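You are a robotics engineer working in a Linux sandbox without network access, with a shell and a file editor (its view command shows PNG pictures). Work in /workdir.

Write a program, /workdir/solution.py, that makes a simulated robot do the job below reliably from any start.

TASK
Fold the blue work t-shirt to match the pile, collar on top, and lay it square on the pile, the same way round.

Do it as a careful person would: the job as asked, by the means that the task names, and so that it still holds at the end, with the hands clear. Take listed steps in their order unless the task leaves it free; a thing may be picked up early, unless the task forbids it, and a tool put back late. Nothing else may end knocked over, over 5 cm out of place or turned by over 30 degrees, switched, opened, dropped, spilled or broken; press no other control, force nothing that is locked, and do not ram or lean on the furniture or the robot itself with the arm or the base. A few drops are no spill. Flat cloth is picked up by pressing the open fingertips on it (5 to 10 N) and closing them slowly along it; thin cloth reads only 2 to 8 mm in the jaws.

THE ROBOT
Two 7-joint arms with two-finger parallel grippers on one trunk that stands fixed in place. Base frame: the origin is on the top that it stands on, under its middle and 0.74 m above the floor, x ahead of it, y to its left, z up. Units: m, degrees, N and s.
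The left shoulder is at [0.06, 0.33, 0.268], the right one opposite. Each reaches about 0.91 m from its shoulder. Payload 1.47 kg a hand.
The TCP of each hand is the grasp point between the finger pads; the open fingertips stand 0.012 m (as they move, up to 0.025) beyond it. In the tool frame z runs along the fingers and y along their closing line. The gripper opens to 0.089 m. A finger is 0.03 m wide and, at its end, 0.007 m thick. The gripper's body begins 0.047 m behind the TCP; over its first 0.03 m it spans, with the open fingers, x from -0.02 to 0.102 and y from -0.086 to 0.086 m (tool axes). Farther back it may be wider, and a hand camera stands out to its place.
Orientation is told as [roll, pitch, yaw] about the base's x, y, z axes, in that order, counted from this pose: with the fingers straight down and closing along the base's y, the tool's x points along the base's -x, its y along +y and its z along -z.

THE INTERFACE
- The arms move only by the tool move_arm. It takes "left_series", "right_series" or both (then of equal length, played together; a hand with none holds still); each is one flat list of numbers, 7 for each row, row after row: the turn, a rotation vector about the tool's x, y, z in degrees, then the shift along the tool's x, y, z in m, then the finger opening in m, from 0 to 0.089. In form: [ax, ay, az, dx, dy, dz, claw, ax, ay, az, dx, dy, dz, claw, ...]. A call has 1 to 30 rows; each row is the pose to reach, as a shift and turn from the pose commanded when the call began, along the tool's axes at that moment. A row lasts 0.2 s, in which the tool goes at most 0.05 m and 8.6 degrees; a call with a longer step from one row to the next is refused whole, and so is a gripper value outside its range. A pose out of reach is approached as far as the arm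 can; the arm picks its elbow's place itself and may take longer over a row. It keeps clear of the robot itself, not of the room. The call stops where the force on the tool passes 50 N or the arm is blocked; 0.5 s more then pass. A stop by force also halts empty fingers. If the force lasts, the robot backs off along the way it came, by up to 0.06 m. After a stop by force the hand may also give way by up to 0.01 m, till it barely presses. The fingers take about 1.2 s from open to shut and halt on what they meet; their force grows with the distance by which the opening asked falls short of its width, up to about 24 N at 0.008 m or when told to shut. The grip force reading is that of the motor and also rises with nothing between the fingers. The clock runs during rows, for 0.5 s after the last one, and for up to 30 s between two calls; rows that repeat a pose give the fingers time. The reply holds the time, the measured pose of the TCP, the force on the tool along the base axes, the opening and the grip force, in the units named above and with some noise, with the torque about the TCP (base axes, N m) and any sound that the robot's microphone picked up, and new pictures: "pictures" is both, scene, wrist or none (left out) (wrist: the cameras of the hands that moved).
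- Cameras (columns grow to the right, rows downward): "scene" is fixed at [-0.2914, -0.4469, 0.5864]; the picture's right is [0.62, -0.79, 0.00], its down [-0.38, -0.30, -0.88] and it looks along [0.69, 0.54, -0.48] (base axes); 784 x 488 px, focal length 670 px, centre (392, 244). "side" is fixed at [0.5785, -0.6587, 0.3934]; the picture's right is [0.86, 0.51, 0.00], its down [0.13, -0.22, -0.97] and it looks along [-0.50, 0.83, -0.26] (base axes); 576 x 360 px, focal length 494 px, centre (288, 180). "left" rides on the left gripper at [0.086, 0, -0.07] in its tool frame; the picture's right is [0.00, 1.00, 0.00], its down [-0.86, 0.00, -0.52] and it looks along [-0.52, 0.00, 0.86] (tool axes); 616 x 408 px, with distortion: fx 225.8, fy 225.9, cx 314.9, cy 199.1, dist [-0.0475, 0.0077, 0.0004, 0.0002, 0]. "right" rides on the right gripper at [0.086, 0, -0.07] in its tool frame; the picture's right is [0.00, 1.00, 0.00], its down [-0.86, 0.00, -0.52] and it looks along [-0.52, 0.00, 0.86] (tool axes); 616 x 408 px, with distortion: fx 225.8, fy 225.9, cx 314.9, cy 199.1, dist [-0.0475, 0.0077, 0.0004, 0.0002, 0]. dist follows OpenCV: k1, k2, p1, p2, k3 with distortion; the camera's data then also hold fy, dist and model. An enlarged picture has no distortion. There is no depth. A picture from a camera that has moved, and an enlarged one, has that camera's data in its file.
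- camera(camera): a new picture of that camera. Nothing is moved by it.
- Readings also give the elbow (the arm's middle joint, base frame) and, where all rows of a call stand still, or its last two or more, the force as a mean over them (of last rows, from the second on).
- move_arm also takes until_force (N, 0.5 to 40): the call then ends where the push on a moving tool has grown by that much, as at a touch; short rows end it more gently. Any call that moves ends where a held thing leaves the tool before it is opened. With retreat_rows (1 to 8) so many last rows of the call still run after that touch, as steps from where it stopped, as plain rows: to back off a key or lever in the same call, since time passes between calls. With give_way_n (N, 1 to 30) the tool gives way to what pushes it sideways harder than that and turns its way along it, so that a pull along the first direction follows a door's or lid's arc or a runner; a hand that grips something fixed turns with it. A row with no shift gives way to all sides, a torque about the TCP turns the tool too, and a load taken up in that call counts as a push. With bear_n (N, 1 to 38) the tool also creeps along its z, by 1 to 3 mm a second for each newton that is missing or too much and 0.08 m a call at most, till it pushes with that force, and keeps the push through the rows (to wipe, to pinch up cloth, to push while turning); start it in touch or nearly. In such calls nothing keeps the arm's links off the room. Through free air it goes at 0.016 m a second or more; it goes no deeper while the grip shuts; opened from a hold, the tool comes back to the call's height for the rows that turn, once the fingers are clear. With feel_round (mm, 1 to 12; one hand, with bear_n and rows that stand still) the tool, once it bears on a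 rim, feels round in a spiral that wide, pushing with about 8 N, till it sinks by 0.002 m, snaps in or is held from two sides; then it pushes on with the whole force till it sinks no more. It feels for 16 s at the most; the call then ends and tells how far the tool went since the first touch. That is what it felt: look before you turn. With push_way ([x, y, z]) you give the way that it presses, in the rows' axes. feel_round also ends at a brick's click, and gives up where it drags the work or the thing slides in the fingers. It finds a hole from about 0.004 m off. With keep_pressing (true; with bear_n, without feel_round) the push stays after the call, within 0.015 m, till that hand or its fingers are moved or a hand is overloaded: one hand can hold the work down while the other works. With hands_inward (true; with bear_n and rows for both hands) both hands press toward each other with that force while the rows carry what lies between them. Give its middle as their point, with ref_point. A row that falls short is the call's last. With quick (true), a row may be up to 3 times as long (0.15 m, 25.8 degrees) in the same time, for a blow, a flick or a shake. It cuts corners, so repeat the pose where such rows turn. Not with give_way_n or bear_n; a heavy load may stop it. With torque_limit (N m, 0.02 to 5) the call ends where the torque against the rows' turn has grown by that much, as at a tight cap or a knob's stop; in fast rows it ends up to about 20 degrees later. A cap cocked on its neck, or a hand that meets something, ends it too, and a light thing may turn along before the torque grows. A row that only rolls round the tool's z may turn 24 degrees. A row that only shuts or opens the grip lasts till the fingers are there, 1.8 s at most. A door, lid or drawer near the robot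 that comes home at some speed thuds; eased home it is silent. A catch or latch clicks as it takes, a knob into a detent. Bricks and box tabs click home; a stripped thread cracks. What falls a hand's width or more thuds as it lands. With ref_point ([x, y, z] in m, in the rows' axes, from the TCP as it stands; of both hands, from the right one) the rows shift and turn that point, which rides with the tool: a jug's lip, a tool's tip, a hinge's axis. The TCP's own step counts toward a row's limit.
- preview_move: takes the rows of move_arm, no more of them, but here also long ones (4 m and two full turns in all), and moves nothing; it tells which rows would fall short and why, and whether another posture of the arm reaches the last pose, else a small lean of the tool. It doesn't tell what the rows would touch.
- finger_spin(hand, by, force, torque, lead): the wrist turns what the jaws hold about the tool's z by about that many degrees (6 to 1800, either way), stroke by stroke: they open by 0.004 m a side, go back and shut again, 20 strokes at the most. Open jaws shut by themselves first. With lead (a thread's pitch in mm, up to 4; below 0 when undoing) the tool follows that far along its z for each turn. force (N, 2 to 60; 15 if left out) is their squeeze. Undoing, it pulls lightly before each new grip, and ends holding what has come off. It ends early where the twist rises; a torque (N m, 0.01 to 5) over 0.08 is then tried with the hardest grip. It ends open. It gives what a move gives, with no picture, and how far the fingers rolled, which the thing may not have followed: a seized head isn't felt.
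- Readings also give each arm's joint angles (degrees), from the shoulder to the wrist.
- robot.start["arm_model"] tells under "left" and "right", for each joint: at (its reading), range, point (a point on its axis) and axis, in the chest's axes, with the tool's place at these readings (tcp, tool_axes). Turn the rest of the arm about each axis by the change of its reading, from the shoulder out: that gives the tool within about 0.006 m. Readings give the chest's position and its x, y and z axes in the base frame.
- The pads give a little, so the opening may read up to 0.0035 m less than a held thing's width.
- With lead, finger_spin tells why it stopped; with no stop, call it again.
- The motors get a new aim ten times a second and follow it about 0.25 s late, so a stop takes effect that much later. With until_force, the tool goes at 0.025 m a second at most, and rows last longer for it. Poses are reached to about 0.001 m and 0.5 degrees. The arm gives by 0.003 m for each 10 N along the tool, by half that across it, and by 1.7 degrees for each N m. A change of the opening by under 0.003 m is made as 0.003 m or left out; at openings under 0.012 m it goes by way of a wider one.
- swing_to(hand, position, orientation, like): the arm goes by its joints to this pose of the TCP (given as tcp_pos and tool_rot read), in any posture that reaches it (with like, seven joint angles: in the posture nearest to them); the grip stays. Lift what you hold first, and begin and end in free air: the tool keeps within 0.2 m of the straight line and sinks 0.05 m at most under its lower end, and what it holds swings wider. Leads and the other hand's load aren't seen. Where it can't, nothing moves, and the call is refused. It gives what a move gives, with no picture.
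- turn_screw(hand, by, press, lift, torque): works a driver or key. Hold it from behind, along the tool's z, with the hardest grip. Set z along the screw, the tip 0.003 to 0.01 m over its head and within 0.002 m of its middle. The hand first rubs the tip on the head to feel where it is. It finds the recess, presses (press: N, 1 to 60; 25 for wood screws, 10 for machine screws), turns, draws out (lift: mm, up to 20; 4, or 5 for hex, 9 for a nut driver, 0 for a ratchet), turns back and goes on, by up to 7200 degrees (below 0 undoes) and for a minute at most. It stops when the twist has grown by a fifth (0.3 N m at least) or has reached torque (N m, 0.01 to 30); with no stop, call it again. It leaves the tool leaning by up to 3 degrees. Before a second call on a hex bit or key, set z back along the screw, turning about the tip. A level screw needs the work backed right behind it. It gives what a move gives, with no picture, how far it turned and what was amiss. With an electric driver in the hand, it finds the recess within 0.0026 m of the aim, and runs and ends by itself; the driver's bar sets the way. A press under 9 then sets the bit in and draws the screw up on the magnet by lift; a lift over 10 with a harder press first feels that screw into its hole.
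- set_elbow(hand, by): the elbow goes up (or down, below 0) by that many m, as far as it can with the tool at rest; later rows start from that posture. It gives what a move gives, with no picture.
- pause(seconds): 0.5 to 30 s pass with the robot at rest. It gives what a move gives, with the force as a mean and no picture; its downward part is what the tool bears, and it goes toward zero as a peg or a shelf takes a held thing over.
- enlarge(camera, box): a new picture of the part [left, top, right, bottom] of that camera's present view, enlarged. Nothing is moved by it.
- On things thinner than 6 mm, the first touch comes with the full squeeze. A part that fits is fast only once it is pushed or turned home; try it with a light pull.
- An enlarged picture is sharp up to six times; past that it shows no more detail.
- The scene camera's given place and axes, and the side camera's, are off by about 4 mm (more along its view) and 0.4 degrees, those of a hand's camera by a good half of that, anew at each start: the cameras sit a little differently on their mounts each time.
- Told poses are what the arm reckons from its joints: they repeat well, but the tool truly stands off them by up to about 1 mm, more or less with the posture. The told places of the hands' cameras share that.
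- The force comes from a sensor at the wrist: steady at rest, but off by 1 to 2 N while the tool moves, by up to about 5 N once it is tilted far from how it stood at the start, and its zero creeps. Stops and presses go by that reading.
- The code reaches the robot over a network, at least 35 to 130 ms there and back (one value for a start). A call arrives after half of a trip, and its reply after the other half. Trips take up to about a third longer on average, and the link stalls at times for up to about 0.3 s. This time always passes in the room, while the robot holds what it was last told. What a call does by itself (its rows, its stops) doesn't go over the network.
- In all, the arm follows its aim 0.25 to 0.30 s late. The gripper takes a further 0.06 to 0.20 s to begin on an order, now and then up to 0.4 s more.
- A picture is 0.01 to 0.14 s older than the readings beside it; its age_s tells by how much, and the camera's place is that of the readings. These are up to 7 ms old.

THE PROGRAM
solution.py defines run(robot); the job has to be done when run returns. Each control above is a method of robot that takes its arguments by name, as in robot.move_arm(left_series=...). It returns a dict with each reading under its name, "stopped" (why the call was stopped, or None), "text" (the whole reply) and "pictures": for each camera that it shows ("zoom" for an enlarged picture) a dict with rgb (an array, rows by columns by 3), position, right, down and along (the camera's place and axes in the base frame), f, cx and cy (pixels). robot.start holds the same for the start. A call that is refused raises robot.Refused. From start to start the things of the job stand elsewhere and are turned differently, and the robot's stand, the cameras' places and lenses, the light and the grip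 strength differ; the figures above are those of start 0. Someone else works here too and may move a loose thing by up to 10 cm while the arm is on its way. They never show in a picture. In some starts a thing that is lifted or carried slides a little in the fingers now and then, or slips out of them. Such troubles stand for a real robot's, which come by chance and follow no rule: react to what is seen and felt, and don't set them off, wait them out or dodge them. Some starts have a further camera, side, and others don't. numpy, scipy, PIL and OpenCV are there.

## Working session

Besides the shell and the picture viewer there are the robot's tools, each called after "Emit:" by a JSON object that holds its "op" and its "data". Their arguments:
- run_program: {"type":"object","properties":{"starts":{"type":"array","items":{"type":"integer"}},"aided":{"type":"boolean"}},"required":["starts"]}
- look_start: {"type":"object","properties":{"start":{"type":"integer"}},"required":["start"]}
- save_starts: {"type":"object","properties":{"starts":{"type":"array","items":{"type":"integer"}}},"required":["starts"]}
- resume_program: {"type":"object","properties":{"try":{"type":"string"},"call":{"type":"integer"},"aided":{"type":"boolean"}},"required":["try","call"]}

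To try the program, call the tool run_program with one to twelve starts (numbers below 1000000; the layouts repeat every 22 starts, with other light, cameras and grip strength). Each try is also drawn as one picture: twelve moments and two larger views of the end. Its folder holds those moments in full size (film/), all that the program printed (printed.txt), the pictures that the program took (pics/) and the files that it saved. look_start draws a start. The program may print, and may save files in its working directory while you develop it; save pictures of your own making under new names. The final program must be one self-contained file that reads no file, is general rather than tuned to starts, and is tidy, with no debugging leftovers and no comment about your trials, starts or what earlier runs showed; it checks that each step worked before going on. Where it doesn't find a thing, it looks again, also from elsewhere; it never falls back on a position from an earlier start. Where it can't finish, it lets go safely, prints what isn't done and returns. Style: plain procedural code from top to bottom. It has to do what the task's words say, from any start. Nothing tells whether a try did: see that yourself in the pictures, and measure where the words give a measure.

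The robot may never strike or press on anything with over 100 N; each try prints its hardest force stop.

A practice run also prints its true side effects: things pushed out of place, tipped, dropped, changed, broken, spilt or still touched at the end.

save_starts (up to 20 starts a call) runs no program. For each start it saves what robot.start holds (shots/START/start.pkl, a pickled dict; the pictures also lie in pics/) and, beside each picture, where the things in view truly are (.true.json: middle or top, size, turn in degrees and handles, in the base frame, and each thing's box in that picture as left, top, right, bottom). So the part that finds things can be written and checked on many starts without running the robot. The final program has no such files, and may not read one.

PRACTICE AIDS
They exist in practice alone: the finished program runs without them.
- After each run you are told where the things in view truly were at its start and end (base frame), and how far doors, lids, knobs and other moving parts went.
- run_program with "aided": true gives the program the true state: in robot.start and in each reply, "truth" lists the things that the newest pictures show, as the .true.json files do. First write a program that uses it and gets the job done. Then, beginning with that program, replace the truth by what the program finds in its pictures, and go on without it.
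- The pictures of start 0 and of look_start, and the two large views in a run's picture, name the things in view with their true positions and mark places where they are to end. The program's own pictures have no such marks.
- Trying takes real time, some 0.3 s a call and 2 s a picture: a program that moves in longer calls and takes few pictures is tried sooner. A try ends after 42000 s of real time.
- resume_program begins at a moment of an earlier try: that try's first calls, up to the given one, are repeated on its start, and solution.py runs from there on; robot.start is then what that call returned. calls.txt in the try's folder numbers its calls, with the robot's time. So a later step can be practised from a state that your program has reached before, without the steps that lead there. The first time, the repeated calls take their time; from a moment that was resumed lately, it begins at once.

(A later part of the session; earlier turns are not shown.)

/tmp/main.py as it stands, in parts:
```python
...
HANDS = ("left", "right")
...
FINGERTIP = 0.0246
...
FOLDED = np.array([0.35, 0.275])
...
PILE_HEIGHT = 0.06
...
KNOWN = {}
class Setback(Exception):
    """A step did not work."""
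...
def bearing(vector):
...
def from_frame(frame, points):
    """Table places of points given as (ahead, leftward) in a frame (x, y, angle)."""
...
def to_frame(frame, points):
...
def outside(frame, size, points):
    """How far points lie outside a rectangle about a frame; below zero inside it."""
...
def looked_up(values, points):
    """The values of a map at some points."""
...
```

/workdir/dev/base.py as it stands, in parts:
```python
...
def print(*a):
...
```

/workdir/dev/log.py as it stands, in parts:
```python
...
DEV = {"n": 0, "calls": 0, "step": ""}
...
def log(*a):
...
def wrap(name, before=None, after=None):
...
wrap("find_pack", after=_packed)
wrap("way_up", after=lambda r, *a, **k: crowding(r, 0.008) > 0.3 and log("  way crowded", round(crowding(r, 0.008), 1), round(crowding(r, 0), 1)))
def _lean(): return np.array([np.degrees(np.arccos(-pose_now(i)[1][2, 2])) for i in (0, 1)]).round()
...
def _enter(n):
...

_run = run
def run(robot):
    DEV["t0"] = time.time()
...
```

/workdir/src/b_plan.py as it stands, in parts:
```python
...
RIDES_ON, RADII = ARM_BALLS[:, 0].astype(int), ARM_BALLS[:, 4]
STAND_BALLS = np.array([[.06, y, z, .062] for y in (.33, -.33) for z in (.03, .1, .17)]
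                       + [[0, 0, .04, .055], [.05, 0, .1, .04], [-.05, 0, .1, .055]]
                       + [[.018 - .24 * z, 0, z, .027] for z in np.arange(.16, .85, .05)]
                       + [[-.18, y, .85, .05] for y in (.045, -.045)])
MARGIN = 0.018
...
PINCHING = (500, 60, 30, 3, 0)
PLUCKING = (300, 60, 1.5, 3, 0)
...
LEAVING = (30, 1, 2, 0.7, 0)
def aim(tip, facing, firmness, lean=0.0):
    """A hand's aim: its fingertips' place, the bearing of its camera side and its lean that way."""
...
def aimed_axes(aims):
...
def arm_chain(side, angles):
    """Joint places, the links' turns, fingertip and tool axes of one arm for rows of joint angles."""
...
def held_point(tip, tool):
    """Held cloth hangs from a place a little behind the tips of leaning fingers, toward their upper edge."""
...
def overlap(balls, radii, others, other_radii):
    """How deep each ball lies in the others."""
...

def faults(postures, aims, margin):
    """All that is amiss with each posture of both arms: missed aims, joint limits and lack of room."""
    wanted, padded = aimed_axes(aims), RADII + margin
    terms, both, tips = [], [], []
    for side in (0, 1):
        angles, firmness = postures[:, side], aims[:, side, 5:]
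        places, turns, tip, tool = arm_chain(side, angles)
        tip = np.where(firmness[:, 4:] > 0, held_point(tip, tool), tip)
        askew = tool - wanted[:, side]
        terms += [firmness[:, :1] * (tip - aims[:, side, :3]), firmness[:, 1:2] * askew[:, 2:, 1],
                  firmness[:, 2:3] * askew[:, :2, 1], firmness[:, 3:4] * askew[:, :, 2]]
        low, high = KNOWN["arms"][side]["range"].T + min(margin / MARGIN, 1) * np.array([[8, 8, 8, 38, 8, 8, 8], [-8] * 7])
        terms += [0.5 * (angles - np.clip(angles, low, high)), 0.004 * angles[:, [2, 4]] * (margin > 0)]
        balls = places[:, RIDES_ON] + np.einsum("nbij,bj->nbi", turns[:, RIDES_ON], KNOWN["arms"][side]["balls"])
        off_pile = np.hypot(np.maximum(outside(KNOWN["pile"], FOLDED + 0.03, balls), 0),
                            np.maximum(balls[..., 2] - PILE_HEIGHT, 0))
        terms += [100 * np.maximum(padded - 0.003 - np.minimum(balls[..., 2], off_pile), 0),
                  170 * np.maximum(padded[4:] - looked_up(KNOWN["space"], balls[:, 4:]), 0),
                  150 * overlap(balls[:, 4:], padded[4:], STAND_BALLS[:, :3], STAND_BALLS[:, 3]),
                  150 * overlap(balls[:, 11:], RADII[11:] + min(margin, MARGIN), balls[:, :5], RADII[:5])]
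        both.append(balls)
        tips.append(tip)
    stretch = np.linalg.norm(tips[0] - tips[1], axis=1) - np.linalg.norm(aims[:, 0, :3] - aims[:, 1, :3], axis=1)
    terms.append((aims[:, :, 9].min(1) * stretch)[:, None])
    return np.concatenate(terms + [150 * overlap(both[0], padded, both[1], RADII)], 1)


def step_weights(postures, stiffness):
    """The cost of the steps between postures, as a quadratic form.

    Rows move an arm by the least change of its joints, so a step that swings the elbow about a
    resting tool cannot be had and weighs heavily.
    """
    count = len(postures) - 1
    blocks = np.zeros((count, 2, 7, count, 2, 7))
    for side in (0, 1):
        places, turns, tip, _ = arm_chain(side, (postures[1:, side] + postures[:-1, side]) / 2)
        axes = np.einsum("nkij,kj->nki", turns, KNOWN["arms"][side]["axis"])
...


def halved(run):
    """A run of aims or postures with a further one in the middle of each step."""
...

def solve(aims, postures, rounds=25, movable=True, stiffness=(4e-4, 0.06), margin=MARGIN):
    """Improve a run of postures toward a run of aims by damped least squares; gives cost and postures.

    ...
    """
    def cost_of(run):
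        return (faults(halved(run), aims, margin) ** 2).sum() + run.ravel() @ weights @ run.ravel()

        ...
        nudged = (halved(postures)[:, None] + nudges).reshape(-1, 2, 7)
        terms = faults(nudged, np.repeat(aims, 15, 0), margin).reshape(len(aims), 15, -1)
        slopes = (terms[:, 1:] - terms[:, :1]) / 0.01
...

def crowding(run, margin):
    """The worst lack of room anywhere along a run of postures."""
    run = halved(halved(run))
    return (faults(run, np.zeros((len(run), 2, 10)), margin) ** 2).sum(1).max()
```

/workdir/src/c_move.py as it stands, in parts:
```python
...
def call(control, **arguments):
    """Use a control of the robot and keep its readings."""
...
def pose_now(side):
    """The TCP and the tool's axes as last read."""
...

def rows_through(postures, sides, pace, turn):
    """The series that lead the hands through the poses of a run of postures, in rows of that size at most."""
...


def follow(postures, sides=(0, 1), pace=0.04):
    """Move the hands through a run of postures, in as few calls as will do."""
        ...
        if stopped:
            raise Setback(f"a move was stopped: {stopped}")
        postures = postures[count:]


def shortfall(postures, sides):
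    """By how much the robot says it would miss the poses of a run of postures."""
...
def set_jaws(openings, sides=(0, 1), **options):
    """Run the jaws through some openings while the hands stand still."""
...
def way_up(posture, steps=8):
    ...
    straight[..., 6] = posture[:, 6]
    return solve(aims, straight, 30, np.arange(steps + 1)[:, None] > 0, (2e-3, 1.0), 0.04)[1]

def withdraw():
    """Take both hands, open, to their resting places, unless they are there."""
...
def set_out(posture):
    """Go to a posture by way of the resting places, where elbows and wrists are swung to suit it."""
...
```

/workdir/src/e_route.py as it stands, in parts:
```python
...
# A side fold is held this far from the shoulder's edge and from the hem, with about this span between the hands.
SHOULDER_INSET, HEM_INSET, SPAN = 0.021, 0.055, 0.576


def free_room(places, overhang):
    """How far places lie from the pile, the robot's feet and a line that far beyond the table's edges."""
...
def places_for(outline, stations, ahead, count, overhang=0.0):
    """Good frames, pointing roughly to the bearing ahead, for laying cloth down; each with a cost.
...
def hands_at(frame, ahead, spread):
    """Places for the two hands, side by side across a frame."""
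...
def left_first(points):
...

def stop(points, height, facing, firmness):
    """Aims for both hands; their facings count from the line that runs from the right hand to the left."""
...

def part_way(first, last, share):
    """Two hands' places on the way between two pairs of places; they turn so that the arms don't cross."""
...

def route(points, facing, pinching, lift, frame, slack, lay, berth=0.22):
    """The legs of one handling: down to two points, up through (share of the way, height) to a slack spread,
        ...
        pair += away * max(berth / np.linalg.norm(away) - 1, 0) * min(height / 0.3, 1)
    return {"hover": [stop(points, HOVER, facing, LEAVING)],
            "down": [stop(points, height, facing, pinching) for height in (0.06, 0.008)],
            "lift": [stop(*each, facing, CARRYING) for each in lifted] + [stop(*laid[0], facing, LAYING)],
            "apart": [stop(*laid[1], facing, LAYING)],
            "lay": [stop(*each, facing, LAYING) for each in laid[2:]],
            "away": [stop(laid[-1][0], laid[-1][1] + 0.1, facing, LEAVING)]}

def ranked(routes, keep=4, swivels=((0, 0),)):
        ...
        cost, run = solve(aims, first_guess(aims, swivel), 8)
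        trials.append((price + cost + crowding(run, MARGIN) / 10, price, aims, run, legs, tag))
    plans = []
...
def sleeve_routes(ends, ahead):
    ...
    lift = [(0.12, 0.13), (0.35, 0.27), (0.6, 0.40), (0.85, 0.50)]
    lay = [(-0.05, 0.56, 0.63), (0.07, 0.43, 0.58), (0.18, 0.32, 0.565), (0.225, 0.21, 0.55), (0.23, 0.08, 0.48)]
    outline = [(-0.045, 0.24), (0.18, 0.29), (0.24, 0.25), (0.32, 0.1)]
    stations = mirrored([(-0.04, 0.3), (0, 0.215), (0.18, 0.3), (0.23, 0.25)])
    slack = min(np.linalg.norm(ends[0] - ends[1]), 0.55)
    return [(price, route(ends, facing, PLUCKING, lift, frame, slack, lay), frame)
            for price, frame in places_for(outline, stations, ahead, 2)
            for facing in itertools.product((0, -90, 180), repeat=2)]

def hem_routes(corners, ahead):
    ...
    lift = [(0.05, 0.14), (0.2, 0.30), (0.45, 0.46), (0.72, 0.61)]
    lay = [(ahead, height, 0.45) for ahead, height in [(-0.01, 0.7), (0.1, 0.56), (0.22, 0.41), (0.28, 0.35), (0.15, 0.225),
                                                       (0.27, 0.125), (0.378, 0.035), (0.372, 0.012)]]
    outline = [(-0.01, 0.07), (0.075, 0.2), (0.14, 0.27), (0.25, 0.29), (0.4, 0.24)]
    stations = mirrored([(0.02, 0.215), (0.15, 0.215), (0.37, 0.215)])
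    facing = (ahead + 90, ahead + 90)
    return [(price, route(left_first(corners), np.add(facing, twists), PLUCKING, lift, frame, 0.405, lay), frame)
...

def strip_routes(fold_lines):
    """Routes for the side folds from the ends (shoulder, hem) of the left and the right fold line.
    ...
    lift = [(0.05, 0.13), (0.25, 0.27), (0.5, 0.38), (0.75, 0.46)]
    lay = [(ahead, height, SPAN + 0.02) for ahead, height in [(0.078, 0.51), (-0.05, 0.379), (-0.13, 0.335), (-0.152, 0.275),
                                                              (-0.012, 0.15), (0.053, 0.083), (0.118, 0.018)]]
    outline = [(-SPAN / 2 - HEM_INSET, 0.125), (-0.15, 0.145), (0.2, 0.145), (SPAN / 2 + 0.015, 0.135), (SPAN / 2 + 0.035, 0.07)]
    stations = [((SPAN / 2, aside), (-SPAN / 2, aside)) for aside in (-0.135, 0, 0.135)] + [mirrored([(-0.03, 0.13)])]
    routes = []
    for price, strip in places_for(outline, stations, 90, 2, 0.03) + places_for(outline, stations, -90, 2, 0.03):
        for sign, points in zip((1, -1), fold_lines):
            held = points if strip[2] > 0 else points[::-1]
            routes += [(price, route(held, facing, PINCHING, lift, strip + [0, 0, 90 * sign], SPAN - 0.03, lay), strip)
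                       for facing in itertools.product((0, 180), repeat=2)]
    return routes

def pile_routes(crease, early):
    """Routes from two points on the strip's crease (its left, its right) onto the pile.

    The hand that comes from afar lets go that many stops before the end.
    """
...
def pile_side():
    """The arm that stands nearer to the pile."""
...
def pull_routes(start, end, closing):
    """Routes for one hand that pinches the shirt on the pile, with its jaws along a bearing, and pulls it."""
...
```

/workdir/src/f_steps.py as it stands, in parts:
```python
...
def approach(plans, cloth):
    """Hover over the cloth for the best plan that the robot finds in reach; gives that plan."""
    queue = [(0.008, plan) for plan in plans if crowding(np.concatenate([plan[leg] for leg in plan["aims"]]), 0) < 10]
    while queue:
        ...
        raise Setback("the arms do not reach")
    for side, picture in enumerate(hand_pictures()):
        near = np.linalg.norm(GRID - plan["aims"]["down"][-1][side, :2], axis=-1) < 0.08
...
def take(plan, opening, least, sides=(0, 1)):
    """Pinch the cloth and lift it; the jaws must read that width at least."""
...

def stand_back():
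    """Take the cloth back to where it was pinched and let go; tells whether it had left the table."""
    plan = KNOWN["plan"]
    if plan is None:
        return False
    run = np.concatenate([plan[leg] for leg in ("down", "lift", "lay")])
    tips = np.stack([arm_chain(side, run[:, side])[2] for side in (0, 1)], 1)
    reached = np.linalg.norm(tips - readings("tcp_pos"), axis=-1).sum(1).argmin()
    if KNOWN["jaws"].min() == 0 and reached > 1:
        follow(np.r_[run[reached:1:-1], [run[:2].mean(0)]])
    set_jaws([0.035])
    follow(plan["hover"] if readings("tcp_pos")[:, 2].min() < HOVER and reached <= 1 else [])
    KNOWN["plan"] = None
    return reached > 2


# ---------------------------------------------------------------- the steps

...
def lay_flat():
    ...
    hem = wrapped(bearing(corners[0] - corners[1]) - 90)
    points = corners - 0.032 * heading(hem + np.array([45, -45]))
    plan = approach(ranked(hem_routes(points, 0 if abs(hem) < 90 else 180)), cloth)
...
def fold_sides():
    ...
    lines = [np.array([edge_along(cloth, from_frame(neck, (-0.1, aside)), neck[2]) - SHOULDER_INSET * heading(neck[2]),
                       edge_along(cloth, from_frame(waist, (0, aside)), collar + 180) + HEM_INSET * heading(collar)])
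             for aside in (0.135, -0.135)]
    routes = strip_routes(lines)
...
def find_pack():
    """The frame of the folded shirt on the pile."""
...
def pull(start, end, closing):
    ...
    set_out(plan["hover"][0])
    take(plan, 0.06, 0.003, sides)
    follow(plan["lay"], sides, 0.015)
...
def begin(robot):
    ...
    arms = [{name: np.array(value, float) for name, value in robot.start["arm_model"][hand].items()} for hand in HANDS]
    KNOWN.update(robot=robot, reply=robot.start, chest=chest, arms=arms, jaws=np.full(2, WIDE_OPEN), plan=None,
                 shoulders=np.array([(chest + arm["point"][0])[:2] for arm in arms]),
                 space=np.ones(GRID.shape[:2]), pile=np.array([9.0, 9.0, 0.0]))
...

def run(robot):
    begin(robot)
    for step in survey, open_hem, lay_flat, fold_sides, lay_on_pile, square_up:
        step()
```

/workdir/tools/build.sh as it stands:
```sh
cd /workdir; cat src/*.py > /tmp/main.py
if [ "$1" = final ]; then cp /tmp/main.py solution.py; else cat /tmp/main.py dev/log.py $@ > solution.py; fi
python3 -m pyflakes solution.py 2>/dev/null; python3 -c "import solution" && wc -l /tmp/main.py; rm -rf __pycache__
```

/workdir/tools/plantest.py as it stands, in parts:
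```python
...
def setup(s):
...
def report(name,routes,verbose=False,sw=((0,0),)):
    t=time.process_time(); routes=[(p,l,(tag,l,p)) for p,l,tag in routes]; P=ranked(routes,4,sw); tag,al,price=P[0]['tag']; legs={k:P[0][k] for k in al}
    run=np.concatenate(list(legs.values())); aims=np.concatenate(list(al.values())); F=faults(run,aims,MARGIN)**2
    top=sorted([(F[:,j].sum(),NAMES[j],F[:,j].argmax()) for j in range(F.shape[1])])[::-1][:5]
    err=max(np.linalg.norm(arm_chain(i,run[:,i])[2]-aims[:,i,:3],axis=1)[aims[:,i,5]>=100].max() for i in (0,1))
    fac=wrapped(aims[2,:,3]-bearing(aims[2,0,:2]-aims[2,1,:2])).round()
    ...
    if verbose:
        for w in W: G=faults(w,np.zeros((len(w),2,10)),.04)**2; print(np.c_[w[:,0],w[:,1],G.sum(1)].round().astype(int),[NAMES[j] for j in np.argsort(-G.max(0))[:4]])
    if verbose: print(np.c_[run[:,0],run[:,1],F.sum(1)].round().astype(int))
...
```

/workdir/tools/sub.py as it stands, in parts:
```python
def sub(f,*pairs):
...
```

```bash
cd /workdir && cp -r src /tmp/src_021 && cat > /tmp/e.py <<'EOF'
exec(open('tools/sub.py').read())
sub('b_plan.py',
('def faults(postures, aims, margin):','def step_weights'),'''def faults(postures, aims, caution):
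    """All that is amiss with each posture of both arms: missed aims, joint limits and lack of room.

    The caution tells how many times the usual margin is kept.
    """
    wanted, margin = aimed_axes(aims), caution * KNOWN["margin"]
    terms, both, tips = [], [], []
    for side in (0, 1):
        angles, firmness = postures[:, side], aims[:, side, 5:]
        places, turns, tip, tool = arm_chain(side, angles)
        tip, askew = held_point(tip, tool), tool - wanted[:, side]
        terms += [firmness[:, :1] * (tip - aims[:, side, :3]), firmness[:, 1:2] * askew[:, 2:, 1],
                  firmness[:, 2:3] * askew[:, :2, 1], firmness[:, 3:4] * askew[:, :, 2]]
        low, high = KNOWN["arms"][side]["range"].T + min(caution, 1) * np.array([[8, 8, 8, 38, 8, 8, 8], [-8] * 7])
        terms += [0.5 * (angles - np.clip(angles, low, high)), 0.004 * min(caution, 1) * angles[:, [2, 4]]]
        balls = places[:, RIDES_ON] + np.einsum("nbij,bj->nbi", turns[:, RIDES_ON], KNOWN["arms"][side]["balls"])
        off_pile = np.hypot(np.maximum(outside(KNOWN["pile"], FOLDED + 0.03, balls), 0),
                            np.maximum(balls[..., 2] - PILE_HEIGHT, 0))
        terms += [100 * np.maximum(RADII + 0.8 * margin - np.minimum(balls[..., 2], off_pile), 0),
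                  170 * np.maximum(RADII[4:] + margin - looked_up(KNOWN["space"], balls[:, 4:]), 0),
                  130 * overlap(balls[:, 4:], RADII[4:] + 1.4 * margin, STAND_BALLS[:, :3], STAND_BALLS[:, 3]),
                  150 * overlap(balls[:, 11:], RADII[11:] + min(margin, MARGIN), balls[:, :5], RADII[:5])]
        both.append(balls)
        tips.append(tip)
    stretch = np.linalg.norm(tips[0] - tips[1], axis=1) - np.linalg.norm(aims[:, 0, :3] - aims[:, 1, :3], axis=1)
    padded = RADII + margin * np.where(RIDES_ON < 6, 0.8, 0.5)
    return np.concatenate(terms + [(aims[:, :, 9].min(1) * stretch)[:, None], 130 * overlap(both[0], padded, both[1], padded)], 1)


''',
'margin=MARGIN):','caution=1):',
'faults(halved(run), aims, margin)','faults(halved(run), aims, caution)',
'np.repeat(aims, 15, 0), margin)','np.repeat(aims, 15, 0), caution)',
'def crowding(run, margin):','def crowding(run, caution):',
'np.zeros((len(run), 2, 10)), margin)','np.zeros((len(run), 2, 10)), caution)')
sub('c_move.py','(2e-3, 1.0), 0.04)','(2e-3, 1.0), 2)',
'''            raise Setback(f"a move was stopped: {stopped}")
''','''            raise Setback(f"a move was stopped: {stopped}")
        if np.linalg.norm(tips_of(postures)[count - 1] - tips_now(), axis=1)[list(sides)].max() > 0.025:
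            raise Setback("a move fell short")
''',
'def rows_through','''def tips_now():
    return np.array([place + FINGERTIP * axes[:, 2] for place, axes in map(pose_now, (0, 1))])


def tips_of(postures):
    return np.stack([arm_chain(side, postures[:, side])[2] for side in (0, 1)], 1)


def rows_through''')
sub('e_route.py',
('def stop(','def part_way'),'''def stop(points, height, grips, firmness):
    """Aims for both hands. A grip is a facing, counted from the line from the right hand to the left, and a lean."""
    line = bearing(points[0] - points[1])
    return np.array([aim((*point, height + 0.017 * np.sin(np.radians(lean))), line + turn, firmness, lean)
                     for point, (turn, lean) in zip(points, grips)])


def upright_grips(*facings):
    return itertools.product([(facing, 0) for facing in facings], repeat=2)


''',
'def route(points, facing,','def route(points, grips,',
'HOVER, facing, LEAVING)],\n            "down": [stop(points, height, facing,','HOVER, grips, LEAVING)],\n            "down": [stop(points, height, grips,',
'stop(*each, facing,','stop(*each, grips,','stop(*laid[0], facing,','stop(*laid[0], grips,','stop(*laid[1], facing,','stop(*laid[1], grips,','0.1, facing, LEAVING','0.1, grips, LEAVING',
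'crowding(run, MARGIN)','crowding(run, 1)',
'[(-0.05, 0.56, 0.63), (0.07, 0.43, 0.58), (0.18, 0.32, 0.565), (0.225, 0.21, 0.55), (0.23, 0.08, 0.48)]',
'[(-0.035, 0.56, 0.65), (0.09, 0.43, 0.63), (0.195, 0.32, 0.61), (0.225, 0.21, 0.56), (0.23, 0.08, 0.48)]',
'[(-0.045, 0.24), (0.18, 0.29)','[(-0.055, 0.24), (0.18, 0.29)',
'route(ends, facing, PLUCKING','route(ends, grips, PLUCKING',
'for facing in itertools.product((0, -90, 180), repeat=2)]','for grips in upright_grips(0, -90, 180)]',
('    lay = [(ahead, height, 0.45) for','    outline = [(-0.01, 0.07)'),
'''    lay = [(-0.01, 0.7, 0.45)] + [(ahead, height, 0.433) for ahead, height in [
        (0.1, 0.56), (0.22, 0.41), (0.28, 0.35), (0.15, 0.225), (0.27, 0.125), (0.39, 0.045), (0.365, 0.012)]]
''',
('    facing = (ahead + 90, ahead + 90)','def strip_routes'),
'''    return [(price, route(left_first(corners), grips, PLUCKING, lift, frame, 0.405, lay), frame)
            for price, frame in places_for(outline, stations, ahead, 3, 0.01)
            for grips in upright_grips(ahead + 135, ahead + 45)]


''',
'(-0.13, 0.335), (-0.152, 0.275),','(-0.127, 0.33), (-0.148, 0.268),',
'(0.053, 0.083), (0.118, 0.018)]]','(0.05, 0.083), (0.113, 0.018)]]',
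'''route(held, facing, PINCHING, lift, strip + [0, 0, 90 * sign], SPAN - 0.03, lay), strip)
                       for facing in itertools.product((0, 180), repeat=2)]''',
'''route(held, grips, PINCHING, lift, strip + [0, 0, 90 * sign], SPAN - 0.03, lay), strip)
                       for grips in upright_grips(0, 180)]''',
'''    routes = []
    for facing in itertools.product((0, 180), repeat=2):
        legs = route(crease[order], facing, PINCHING,''',
'''    reach = np.linalg.norm(hands_at(frame, first, spread)[far] - KNOWN["shoulders"][far])
    routes = []
    for facing in (0, 180):
        grips = [(facing, 0)] * 2
        grips[far] = (180 * (1 - far), np.clip(200 * (reach - 0.62), 0, 45))
        legs = route(crease[order], grips, PINCHING,''',
'    The hand that comes from afar lets go that many stops before the end.',
'''    The hand that comes from afar pinches with the lean that it needs over the pile, so that it
    does not twist the cloth. It lets go that many stops before the end.''')
sub('f_steps.py',
('    queue = [(0.008, plan)','    for side, picture in enumerate'),
'''    for plan in plans:
        run = np.concatenate([plan[leg] for leg in plan["aims"]])
        if crowding(run, 0) < 10:
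            set_out(run[0])
            if shortfall(run[1:], (0, 1)) < 0.003 + 2 * (KNOWN["margin"] - MARGIN):
                break
    else:
        KNOWN["margin"] += 0.005
        raise Setback("the arms do not reach")
    KNOWN["margin"] = MARGIN
''',
'for aside in (0.135, -0.135)]','for aside in (0.129, -0.129)]',
'corners - 0.032 * heading','corners - (0.034 + 0.006 * min(KNOWN["retries"], 2)) * heading',
'plan=None,\n','plan=None, margin=MARGIN,\n',
('def stand_back','# ---------------------------------------------------------------- the steps'),
'''def stand_back():
    """Take the cloth back to where it was pinched and let go of it."""
    plan, KNOWN["plan"] = KNOWN["plan"], None
    if plan is None:
        return
    run = np.concatenate([plan["lift"], plan["lay"]])
    if tips_now()[:, 2].min() > 0.04:
        reached = np.linalg.norm(tips_of(run) - tips_now(), axis=-1).sum(1).argmin()
        follow(np.r_[run[:reached][::-1], [plan["down"].mean(0)]])
    set_jaws([0.035])
    follow(plan["hover"])


''',
('def run(robot):',None),'''def run(robot):
    begin(robot)
    steps = [survey, open_hem, lay_flat, fold_sides, lay_on_pile, square_up]
    done, setbacks = 0, []
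    while done < len(steps) and len(setbacks) < 5:
        try:
            stand_back()
            KNOWN["retries"] = setbacks.count(done)
            steps[done]()
            done += 1
        except (Setback, robot.Refused) as setback:
            print(f"Setback in {steps[done].__name__}: {setback.args[0]}")
            setbacks.append(done)
            done = min([done] + [steps.index(step) for step in setback.args[1:] if step in steps])
    if done < len(steps):
        stand_back()
        withdraw()
        print("Not done:", *[step.__doc__ for step in steps[done:]])
''')
sub('dev/log.py','crowding(r, 0.008) > 0.3 and log("  way crowded", round(crowding(r, 0.008), 1)','crowding(r, 0.4) > 0.3 and log("  way crowded", round(crowding(r, 0.4), 1)',
'_run = run\n','def print(*a): builtins.print(*a); log("PRINT", *a)\n_run = run\n')
sub('tools/plantest.py','faults(run,aims,MARGIN)','faults(run,aims,1)','2,10)),.04)','2,10)),2)','arm_chain(i,run[:,i])[2]-aims','held_point(*arm_chain(i,run[:,i])[2:])-aims')
EOF
python3 /tmp/e.py && bash tools/build.sh && (python3 tools/plantest.py 34 0,6,5,16 > /tmp/a.txt & python3 tools/plantest.py 34 2,7,3,9 > /tmp/b.txt; wait; cat /tmp/a.txt /tmp/b.txt | cut -c1-260)
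```

```text
1054 /tmp/main.py
0 ('A', 0.188, -0.59, 87)
   strips ([0.28, 0.104, 70.0], 10, 115) ([0.328, -0.106, -85.0], 6, 44) ([0.286, 0.056, -105.0], 11, 123) ([0.346, -0.088, 90.0], 6, 1300)
  P3 n=32 14.0s [63, 63, 65, 65] price 50 [  0.328  -0.106 -85.   ] fac [0. 0.] lean [-3, -3] err 0.000 hard 0.0 room 0.112 0.074 body 0.041 arms 0.05 
     REAL dq 1 hard 0.0 0.111 0.073 body 0.041 arms 0.050 | out dq 0 hard 0.0 0.323 0.213 body 0.097 arms 0.054 | back dq 0 hard 0.0 0.114 0.074 body 0.078 arms 0.311
  P4 n=6 11.8s [27, 44, 44, 83] price 0 0 fac [-180.    0.] lean [23, 16] err 0.001 hard 0.0 room 0.037 0.158 body 0.025 arms 0.002 Rlevel@9:2 Llean@2:1 Rreg@18:1 Rreg@2:1 Rlean@2:1
     REAL dq 13 hard 13.8 0.024 0.158 body 0.027 arms 0.004 | out dq 0 hard 0.0 0.278 0.168 body 0.096 arms 0.034 | back dq 0 hard 0.0 0.048 0.178 body 0.080 arms 0.069
6 ('A', 0.192, -0.576, 84)
   strips ([0.28, 0.104, 70.0], 10, 92) ([0.346, 0.092, 90.0], 6, 262) ([0.286, 0.056, -105.0], 11, 56) ([0.328, -0.094, -85.0], 6, 35)
  P3 n=32 14.8s [54, 54, 55, 55] price 41 [  0.328  -0.094 -85.   ] fac [0. 0.] lean [-3, -3] err 0.000 hard 0.0 room 0.111 0.072 body 0.036 arms 0.05 
     REAL dq 1 hard 0.0 0.111 0.071 body 0.035 arms 0.050 | out dq 0 hard 0.0 0.322 0.213 body 0.097 arms 0.054 | back dq 0 hard 0.0 0.114 0.072 body 0.077 arms 0.309
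  P4 n=6 11.6s [18, 34, 35, 43] price 0 0 fac [-180. -180.] lean [31, -3] err 0.002 hard 0.0 room 0.036 0.161 body 0.049 arms 0.025 Rlevel@9:2 Rreg@18:2
     REAL dq 8 hard 2.9 0.036 0.161 body 0.049 arms 0.025 | out dq 0 hard 0.0 0.252 0.168 body 0.091 arms 0.036 | back dq 0 hard 0.0 0.042 0.179 body 0.078 arms 0.076
5 ('B', 0.547, -0.457, 142)
   strips ([0.262, -0.058, -75.0], 17, 60) ([0.364, 0.056, 130.0], 22, 57) ([0.334, 0.014, -55.0], 15, 54) ([0.256, -0.028, 110.0], 24, 57)
  P3 n=32 14.6s [87, 88, 97, 97] price 69 [  0.334   0.014 -55.   ] fac [-180.    0.] lean [0, -30] err 0.000 hard 0.0 room 0.345 0.206 body 0.018 arms 0.05 Rlean@2:2 Rlean@2:2
     REAL dq 2 hard 0.0 0.345 0.200 body 0.015 arms 0.050 | out dq 0 hard 0.0 0.421 0.224 body 0.051 arms 0.036 | back dq 0 hard 0.0 0.367 0.233 body 0.021 arms 0.161
  P4 n=6 11.2s [35, 39, 52, 54] price 0 0 fac [-180. -180.] lean [43, -4] err 0.015 hard 0.0 room 0.046 0.225 body 0.05 arms 0.014 Ltip@9:10 Ltwist@9:3 Ltwist@9:2 Rtip@9:2 Llean@10:2
     REAL dq 5 hard 0.0 0.046 0.225 body 0.050 arms 0.014 | out dq 0 hard 0.0 0.425 0.225 body 0.101 arms 0.056 | back dq 1 hard 0.0 0.078 0.240 body 0.145 arms 0.029
16 ('b', 0.528, -0.394, 124)
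   strips ([0.316, 0.02, -55.0], 25, 23) ([0.316, 0.032, 125.0], 36, 35)
  P3 n=16 9.6s [90, 93, 126, 133] price 70 [  0.316   0.032 125.   ] fac [   0. -180.] lean [0, -3] err 0.001 hard 0.0 room 0.291 0.285 body 0.022 arms 0.011 Llean@9:4 Llean@10:2 Llean@10:1
     REAL dq 1 hard 0.0 0.291 0.286 body 0.022 arms 0.011 | out dq 0 hard 0.0 0.327 0.302 body 0.103 arms 0.029 | back dq 0 hard 0.0 0.330 0.285 body 0.039 arms 0.148
  P4 n=6 11.5s [11, 35, 36, 43] price 0 0 fac [-180.    0.] lean [37, -10] err 0.000 hard 0.0 room 0.067 0.135 body 0.024 arms 0.018 
     REAL dq 5 hard 0.0 0.067 0.135 body 0.026 arms 0.018 | out dq 0 hard 0.0 0.404 0.135 body 0.044 arms 0.036 | back dq 0 hard 0.0 0.074 0.310 body 0.160 arms 0.039
2 ('C', 0.234, 0.57, -94)
   strips ([0.418, -0.028, -95.0], 3, 39) ([0.334, -0.082, -75.0], 5, 45) ([0.334, 0.062, 60.0], 5, 41) ([0.418, 0.062, 80.0], 3, 41)
  P3 n=32 13.9s [52, 53, 54, 54] price 42 [  0.418  -0.028 -95.   ] fac [-180.    0.] lean [-7, 2] err 0.000 hard 0.0 room 0.263 0.047 body 0.046 arms 0.067 
     REAL dq 2 hard 0.0 0.260 0.047 body 0.046 arms 0.066 | out dq 0 hard 0.0 0.348 0.094 body 0.084 arms 0.048 | back dq 0 hard 0.0 0.263 0.181 body 0.102 arms 0.263
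  P4 n=6 11.0s [37, 37, 39, 39] price 24 3 fac [-180.    0.] lean [3, 35] err 0.001 hard 0.0 room 0.071 0.182 body 0.064 arms 0.025 Rlevel@15:1
     REAL dq 1 hard 0.0 0.071 0.182 body 0.064 arms 0.025 | out dq 0 hard 0.0 0.349 0.139 body 0.117 arms 0.036 | back dq 0 hard 0.0 0.055 0.124 body 0.094 arms 0.029
7 ('C', 0.22, 0.58, -90)
   strips ([0.418, 0.08, 80.0], 3, 47) ([0.334, 0.08, 60.0], 4, 46) ([0.376, 0.05, -110.0], 5, 44) ([0.4, 0.068, -90.0], 3, 44)
  P3 n=32 14.0s [58, 58, 58, 58] price 47 [  0.4     0.068 -90.   ] fac [0. 0.] lean [6, 0] err 0.000 hard 0.0 room 0.327 0.06 body 0.044 arms 0.095 
     REAL dq 1 hard 0.0 0.327 0.060 body 0.044 arms 0.095 | out dq 0 hard 0.0 0.363 0.079 body 0.056 arms 0.106 | back dq 0 hard 0.0 0.330 0.066 body 0.175 arms 0.302
  P4 n=6 11.0s [40, 41, 44, 44] price 24 3 fac [-180.    0.] lean [3, 37] err 0.004 hard 0.0 room 0.066 0.278 body 0.063 arms 0.024 Rtwist@9:1 Rlevel@15:1 Rlean@9:1
     REAL dq 2 hard 0.0 0.066 0.278 body 0.063 arms 0.024 | out dq 0 hard 0.0 0.350 0.138 body 0.127 arms 0.036 | back dq 0 hard 0.0 0.054 0.132 body 0.101 arms 0.029
3 ('D', 0.36, -0.25, 96)
   strips ([0.382, 0.266, 95.0], 3, 102) ([0.352, 0.254, -110.0], 6, 26) ([0.376, 0.284, 75.0], 6, 140) ([0.4, 0.254, -90.0], 4, 84)
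  P3 n=32 11.9s [39, 39, 48, 48] price 33 [   0.352    0.254 -110.   ] fac [-180.    0.] lean [3, -2] err 0.000 hard 0.0 room 0.036 0.108 body 0.095 arms 0.066 
     REAL dq 0 hard 0.0 0.036 0.108 body 0.095 arms 0.066 | out dq 0 hard 0.0 0.045 0.177 body 0.127 arms 0.039 | back dq 0 hard 0.0 0.045 0.177 body 0.174 arms 0.276
  P4 n=6 10.1s [10, 26, 26, 34] price 0 0 fac [-180. -180.] lean [-8, -7] err 0.001 hard 0.0 room 0.039 0.047 body 0.068 arms 0.017 Rlevel@11:2
     REAL dq 1 hard 0.0 0.039 0.048 body 0.068 arms 0.017 | out dq 0 hard 0.0 0.056 0.050 body 0.110 arms 0.018 | back dq 0 hard 0.0 0.049 0.179 body 0.168 arms 0.022
9 ('B', 0.641, -0.33, 134)
   strips ([0.292, -0.01, -55.0], 18, 22) ([0.274, -0.202, -90.0], 10, 26) ([0.274, -0.154, 90.0], 13, 29)
  P3 n=24 13.0s [50, 50, 50, 50] price 37 [  0.274  -0.202 -90.   ] fac [   0. -180.] lean [0, 3] err 0.003 hard 0.0 room 0.262 0.058 body 0.025 arms 0.122 Rlevel@11:2
     REAL dq 3 hard 0.0 0.262 0.055 body 0.025 arms 0.131 | out dq 0 hard 0.0 0.456 0.089 body 0.043 arms 0.130 | back dq 0 hard 0.0 0.233 0.235 body 0.120 arms 0.314
  P4 n=6 9.3s [10, 10, 26, 35] price 0 0 fac [-180.    0.] lean [24, 7] err 0.000 hard 0.0 room 0.117 0.218 body 0.06 arms 0.018 Llean@2:1
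     REAL dq 4 hard 0.0 0.117 0.218 body 0.060 arms 0.018 | out dq 0 hard 0.0 0.409 0.218 body 0.069 arms 0.033 | back dq 2 hard 0.0 0.055 0.235 body 0.144 arms 0.037
```

```bash
cd /workdir && python3 tools/lands.py '019*,020*,021*' fold_sides; for s in 22 27 29 50; do echo $s; sed -n '/== fold_sides/,/== lay_on/p' runs/021_start$s/log.txt | grep -E 'pinched| at |plans' | tail -8 | cut -c1-80; done; ls runs/021_start27 | grep fold_sides
```

```text
fold_sides
hem0 hem1 cuff2 cuff3 neck
020_27 -349   84   2 | -349  -64   2 |  175   48   5 |  164  -62   1 |  311   10   2 -334  151 -345 -135  300 -128  311  116
020_45 -337   93   2 | -332  -67   2 |  204   42  18 |  158  -62   1 |  324   11   2  305 -128  339   83 -336  143 -323 -136
020_46 -308   61   2 | -326  -59   2 |  182   63  15 |  167  -29   1 |  318   17   2  310 -101  334   93 -339  111 -345 -135
020_50 -347   80   4 | -338  -61   2 |  189   40  11 |  156  -55   1 |  311   17   2 -333  156 -350 -134  301 -126  329   88
020_52 -334   57  13 | -339  -33   2 |  172   61   1 |  175  -51  10 |  319   -6   2 -354  126 -341 -136  338  -83  310  126
021_22 -358   91   2 | -335  -80   1 |  171    4  16 |  131  -64   1 |  302    7   2 -353  154 -346 -122  284 -131  292  119
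021_27 -347   91   6 | -331  -68   4 |  173   62   1 |  182  -51   8 |  319    0   2  307 -134  311  128 -351  127 -331 -157
021_29 -316   63   2 | -336  -69  15 |  178   37   7 |  162  -50   1 |  321    0   2 -349 -121  306 -122  309  130 -296  147
021_50 -328   60   2 | -344  -70   2 |  182    4   8 |  130  -69   1 |  296    8   2  282  114 -334  141 -359 -134  271 -138
22
[67 202]  at [0.449 0.135 0.129] [0.141 0.138 0.129] err [0.    0.001] dq [1. 4.
[71 204]  at [0.449 0.135 0.009] [0.141 0.137 0.008] err [0.001 0.001] dq [0. 2.
[72 212]  pinched [0.45  0.135 0.003] [0.141 0.139 0.003] [4.  3.6]
[73 213]  at [0.451 0.137 0.127] [0.132 0.11  0.126] err [0.003 0.005] dq [0. 1.
[74 218]  at [0.269 0.165 0.51 ] [ 0.27  -0.377  0.508] err [0.001 0.003] dq [0.
[78 225]  at [0.499 0.179 0.275] [ 0.498 -0.389  0.275] err [0.001 0.001] dq [0.
[81 228]  at [0.227 0.181 0.018] [ 0.227 -0.393  0.016] err [0.001 0.003] dq [1.
[83 231]  at [0.231 0.177 0.114] [ 0.231 -0.391  0.113] err [0.001 0.001] dq [1.
27
[67 200]  at [ 0.314 -0.256  0.129] [ 0.531 -0.014  0.13 ] err [0.003 0.001] dq 
[71 203]  at [ 0.316 -0.254  0.009] [ 0.532 -0.014  0.007] err [0.001 0.001] dq 
[72 210]  pinched [ 0.317 -0.256  0.003] [ 0.532 -0.013  0.004] [4.3 3.5]
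[73 212]  at [ 0.292 -0.243  0.123] [ 0.535 -0.017  0.127] err [0.006 0.004] dq 
[74 216]  at [0.05 0.16 0.51] [ 0.402 -0.265  0.509] err [0.002 0.002] dq [6. 1.
[78 223]  at [0.209 0.325 0.271] [ 0.591 -0.127  0.277] err [0.001 0.002] dq [4.
[81 226]  at [0.007 0.149 0.018] [ 0.381 -0.301  0.018] err [0.003 0.001] dq [5.
[83 229]  at [0.008 0.14  0.112] [ 0.384 -0.303  0.115] err [0.001 0.001] dq [4.
29
[67 201]  at [0.189 0.03  0.127] [ 0.535 -0.044  0.129] err [0.002 0.002] dq [1.
[71 204]  at [0.187 0.03  0.008] [ 0.538 -0.044  0.008] err [0.001 0.001] dq [0.
[72 211]  pinched [0.187 0.029 0.004] [ 0.538 -0.042  0.003] [4.4 4.4]
[73 213]  at [0.18  0.051 0.127] [ 0.535 -0.056  0.126] err [0.003 0.005] dq [1.
[74 217]  at [0.331 0.34  0.509] [ 0.329 -0.204  0.51 ] err [0.002 0.001] dq [1.
[78 224]  at [0.56  0.358 0.276] [ 0.56  -0.223  0.276] err [0.002 0.002] dq [1.
[81 227]  at [0.287 0.358 0.017] [ 0.287 -0.224  0.018] err [0.002 0.001] dq [1.
[83 230]  at [0.292 0.357 0.114] [ 0.29  -0.22   0.114] err [0.    0.001] dq [1.
50
[67 203]  at [0.444 0.138 0.129] [0.143 0.097 0.131] err [0.002 0.002] dq [0. 8.
[71 206]  at [0.445 0.137 0.008] [0.143 0.096 0.008] err [0.    0.001] dq [0. 3.
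[72 210]  pinched [0.447 0.136 0.004] [0.143 0.097 0.004] [4.  4.3]
[73 212]  at [0.445 0.141 0.126] [0.135 0.071 0.126] err [0.005 0.005] dq [1. 6.
[74 216]  at [0.267 0.171 0.509] [ 0.269 -0.37   0.51 ] err [0.002 0.001] dq [0.
[78 222]  at [0.499 0.182 0.276] [ 0.498 -0.38   0.275] err [0.002 0.001] dq [1.
[81 225]  at [0.228 0.186 0.017] [ 0.225 -0.384  0.017] err [0.001 0.001] dq [1.
[83 228]  at [0.231 0.181 0.114] [ 0.231 -0.382  0.114] err [0.001 0.   ] dq [1.
s022_fold_sides_leftT.pkl
s023_fold_sides_rightT.pkl
s024_fold_sides_left.pkl
s025_fold_sides_right.pkl
s026_fold_sides_z51_scene.pkl
s027_fold_sides_z51_side.pkl
s028_fold_sides_z27_scene.pkl
s029_fold_sides_z27_side.pkl
```

```bash
cd /workdir && cat > /tmp/e.py <<'EOF'
exec(open('tools/sub.py').read())
sub('e_route.py',
('        for sign, points in zip((1, -1), fold_lines):','def pile_routes'),
'''        hem_hand = int(strip[2] > 0)
        for (sign, points), grips in itertools.product(zip((1, -1), fold_lines), upright_grips(0, 180)):
            legs = route(points if hem_hand else points[::-1], grips, PINCHING, lift, strip + [0, 0, 90 * sign], SPAN - 0.03, lay)
            for hem in (aims[hem_hand] for aims in legs["lay"] + legs["away"]):
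                hem[:3] = *from_frame(strip, to_frame(strip, hem) * [1, TAPER]), hem[2] * TAPER
            routes.append((price, legs, strip))
    return routes


''',
'SPAN = 0.021, 0.055, 0.576\n','SPAN = 0.021, 0.055, 0.576\n# The strip is this much narrower at the hem, which then lies hidden under the shoulders.\nTAPER = 0.94\n',
'(-0.148, 0.268)','(-0.148, 0.27)','(0.113, 0.018)','(0.115, 0.018)')
sub('f_steps.py','from_frame(waist, (0, aside))','from_frame(waist, (0, TAPER * aside))','(0.129, -0.129)','(0.13, -0.13)',
'take(plan, 0.06, 0.003, sides)','take(plan, 0.04, 0.0015, sides)')
EOF
python3 /tmp/e.py; cat > dev/x_p4.py <<'EOF'

def _truth(tag):
    for cam in ("left", "right", "scene"):
        DEV["tag"] = "z_" + tag; r = call("camera", camera=cam); DEV["tag"] = ""
        for t in r.get("truth") or []:
            if t["name"].startswith("blue"):
                g = lambda q: np.round(np.r_[to_frame(KNOWN["pile"], np.array(q)), q[2]] * 1000).astype(int)
                log("  TRUE", tag, "N", g(t["neck"]), "hem", *map(g, t["own_corners"][:2])); return
def _tilt(r, plan):
    if DEV["step"] != "lay_on_pile": return
    far = 1 - pile_side(); _truth("0")
    for dz in (.012, -.012):
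        d = np.array([0, 0, dz]) @ pose_now(far)[1]
        call("move_arm", **{HANDS[far] + "_series": sum([[0, 0, 0, *(d * k).tolist(), 0] for k in (.3, .6, 1, 1, 1, 1)], [])}); _truth("%+.3f" % dz)
wrap("draw_taut", after=_tilt)
def square_up():
    """See that the shirt lies square on the pile."""
    DEV["step"] = "square_up"; _enter("square_up")()
    find_pack(); P = KNOWN["pile"]
    try:
        pull(from_frame(P, (.11, -.085)), from_frame(P, (.11, -.11)), P[2] + 90); find_pack()
        pull(from_frame(P, (-.125, -.07)), from_frame(P, (-.15, -.07)), P[2]); find_pack()
    except Setback as e: log("PRINT", e); stand_back()
    withdraw()
EOF
bash tools/build.sh dev/x_p4.py && cat tools/fake.py | head -50 && python3 tools/fake.py 3 2>&1 | tail -5; cat > /tmp/t.py <<'EOF'
__name__='x'
exec(open('tools/plantest.py').read())
for s in (0,5,2,3):
    setup(s); P=KNOWN['pile']
    for a in ((from_frame(P, (.11, -.085)), from_frame(P, (.11, -.11)), P[2] + 90),(from_frame(P, (-.125, -.07)), from_frame(P, (-.15, -.07)), P[2])):
        report('pull%d'%s,pull_routes(*a))
EOF
python3 /tmp/t.py | cut -c1-200
```

```text
1058 /tmp/main.py
# kinematic stand-in for the robot: checks that the program runs through
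import sys,os,pickle; sys.path[:0]=['/workdir','/workdir/tools']
os.environ['OPENBLAS_NUM_THREADS']='1'
import viz, numpy as np, solution as S
from scipy.spatial.transform import Rotation
s=int(sys.argv[1]); os.makedirs('/tmp/fake',exist_ok=True); os.chdir('/tmp/fake'); os.system('rm -f *')
class R:
    class Refused(Exception): pass
    start=pickle.load(open(f'/workdir/shots/{s}/start.pkl','rb')); r=dict(start)
    def swing_to(o,hand,position,orientation,like):
        o.r.update({hand+'_tcp_pos':position,hand+'_tool_rot':orientation,hand+'_joint angles':like}); return dict(o.r)
    def move_arm(o,**a):
        for i,h in enumerate(S.HANDS):
            if h+'_series' in a:
                rows=np.reshape(a[h+'_series'],(-1,7)); assert len(rows)<=30
                assert np.linalg.norm(np.diff(np.r_[[[0,0,0]],rows[:,3:6]],axis=0),axis=1).max()<.05
                p,A=S.pose_now(i); o.r[h+'_tcp_pos']=p+A@rows[-1,3:6]
                o.r[h+'_tool_rot']=Rotation.from_matrix(A@Rotation.from_rotvec(rows[-1,:3],degrees=True).as_matrix()*[-1,1,-1]).as_euler('xyz',degrees=True)
                q=S.readings('joint angles')[i]
                for row in rows:
                    T=A@Rotation.from_rotvec(row[:3],degrees=True).as_matrix(); P=p+A@row[3:6]+S.FINGERTIP*T[:,2]
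                    for _ in range(4):
                        pl,tu,tip,tool=[x[0] for x in S.arm_chain(i,q[None])]; ax=np.einsum('kij,kj->ki',tu,S.KNOWN['arms'][i]['axis'])
                        J=np.c_[np.cross(ax,tip-pl),ax].T; q=q+np.degrees(J.T@np.linalg.solve(J@J.T+1e-4*np.eye(6),np.r_[P-tip,Rotation.from_matrix(T@tool.T).as_rotvec()]))
                o.r[h+'_joint angles']=q
                o.r[h+'_gripper_width']=max(rows[-1,6],.007)
        return dict(o.r)
    def camera(o,camera,box=None): return {'pictures':{camera:viz.load(f'/workdir/runs/005_start{s}/top_{camera}.pkl') if camera in S.HANDS else o.start['pictures'][camera]}}
    enlarge=camera
    def pause(o,seconds): return dict(o.r)
    def preview_move(o,**a): return {'text':'every row is in reach'}
S.run(R()); print(open('log.txt').read())
[393 0]   find_print None
[393 0] PRINT Setback in lay_on_pile: the front of the folded shirt is not on top
[393 0] PRINT Not done: Hang the shirt from its sleeves and lay it down with its hem open. Hang the shirt from its hem and lay it down flat. Fold both sides of the shirt under it. Halve the shirt and lay it on the pile. See that the shirt lies square on the pile.
[393 0] END wall 358

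  pull0 n=2 1.1s [8, 9] price 0 177.0 fac [-68. 109.] lean [4, 26] err 0.000 hard 0.0 room 0.237 0.198 body 0.039 arms 0.279 Rlean@4:7
     REAL dq 0 hard 0.0 0.237 0.198 body 0.039 arms 0.279 | out dq 1 hard 0.0 0.210 0.198 body 0.040 arms 0.280 | back dq 0 hard 0.0 0.260 0.198 body 0.039 arms 0.330
  pull0 n=2 0.5s [0, 0] price 0 267.0 fac [ -85. -178.] lean [4, 0] err 0.000 hard 0.0 room 0.168 0.198 body 0.151 arms 0.387 
     REAL dq 0 hard 0.0 0.168 0.198 body 0.151 arms 0.387 | out dq 1 hard 0.0 0.174 0.198 body 0.166 arms 0.329 | back dq 0 hard 0.0 0.174 0.198 body 0.168 arms 0.323
  pull5 n=2 0.8s [0, 0] price 0 -128.0 fac [-93. 139.] lean [4, 0] err 0.000 hard 0.0 room 0.252 0.219 body 0.17 arms 0.392 
     REAL dq 0 hard 0.0 0.252 0.219 body 0.170 arms 0.392 | out dq 1 hard 0.0 0.257 0.235 body 0.172 arms 0.296 | back dq 0 hard 0.0 0.280 0.219 body 0.170 arms 0.304
  pull5 n=2 0.8s [0, 0] price 0 -38.0 fac [-109. -147.] lean [4, 0] err 0.000 hard 0.0 room 0.221 0.257 body 0.173 arms 0.394 
     REAL dq 0 hard 0.0 0.221 0.257 body 0.173 arms 0.394 | out dq 1 hard 0.0 0.227 0.240 body 0.173 arms 0.236 | back dq 0 hard 0.0 0.231 0.240 body 0.173 arms 0.235
  pull2 n=2 0.6s [0, 0] price 0 176.0 fac [ 83. -93.] lean [0, 4] err 0.000 hard 0.0 room 0.262 0.158 body 0.137 arms 0.384 
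     REAL dq 0 hard 0.0 0.262 0.158 body 0.137 arms 0.383 | out dq 0 hard 0.0 0.264 0.122 body 0.153 arms 0.340 | back dq 0 hard 0.0 0.289 0.122 body 0.137 arms 0.335
  pull2 n=2 0.8s [1, 1] price 0 86.0 fac [ -24. -110.] lean [-9, 4] err 0.000 hard 0.0 room 0.166 0.158 body 0.027 arms 0.242 
     REAL dq 0 hard 0.0 0.166 0.158 body 0.027 arms 0.242 | out dq 0 hard 0.0 0.176 0.122 body 0.027 arms 0.241 | back dq 0 hard 0.0 0.160 0.122 body 0.048 arms 0.274
  pull3 n=2 1.5s [1, 1] price 0 -174.0 fac [-72. 114.] lean [4, 1] err 0.000 hard 0.0 room 0.044 0.155 body 0.052 arms 0.327 
     REAL dq 0 hard 0.0 0.045 0.155 body 0.052 arms 0.327 | out dq 0 hard 0.0 0.046 0.155 body 0.053 arms 0.296 | back dq 0 hard 0.0 0.044 0.155 body 0.067 arms 0.276
  pull3 n=2 0.9s [0, 0] price 0 -84.0 fac [-103.  173.] lean [4, 0] err 0.000 hard 0.0 room 0.063 0.155 body 0.173 arms 0.342 
     REAL dq 0 hard 0.0 0.063 0.155 body 0.173 arms 0.342 | out dq 0 hard 0.0 0.051 0.155 body 0.173 arms 0.322 | back dq 0 hard 0.0 0.050 0.155 body 0.173 arms 0.323
```

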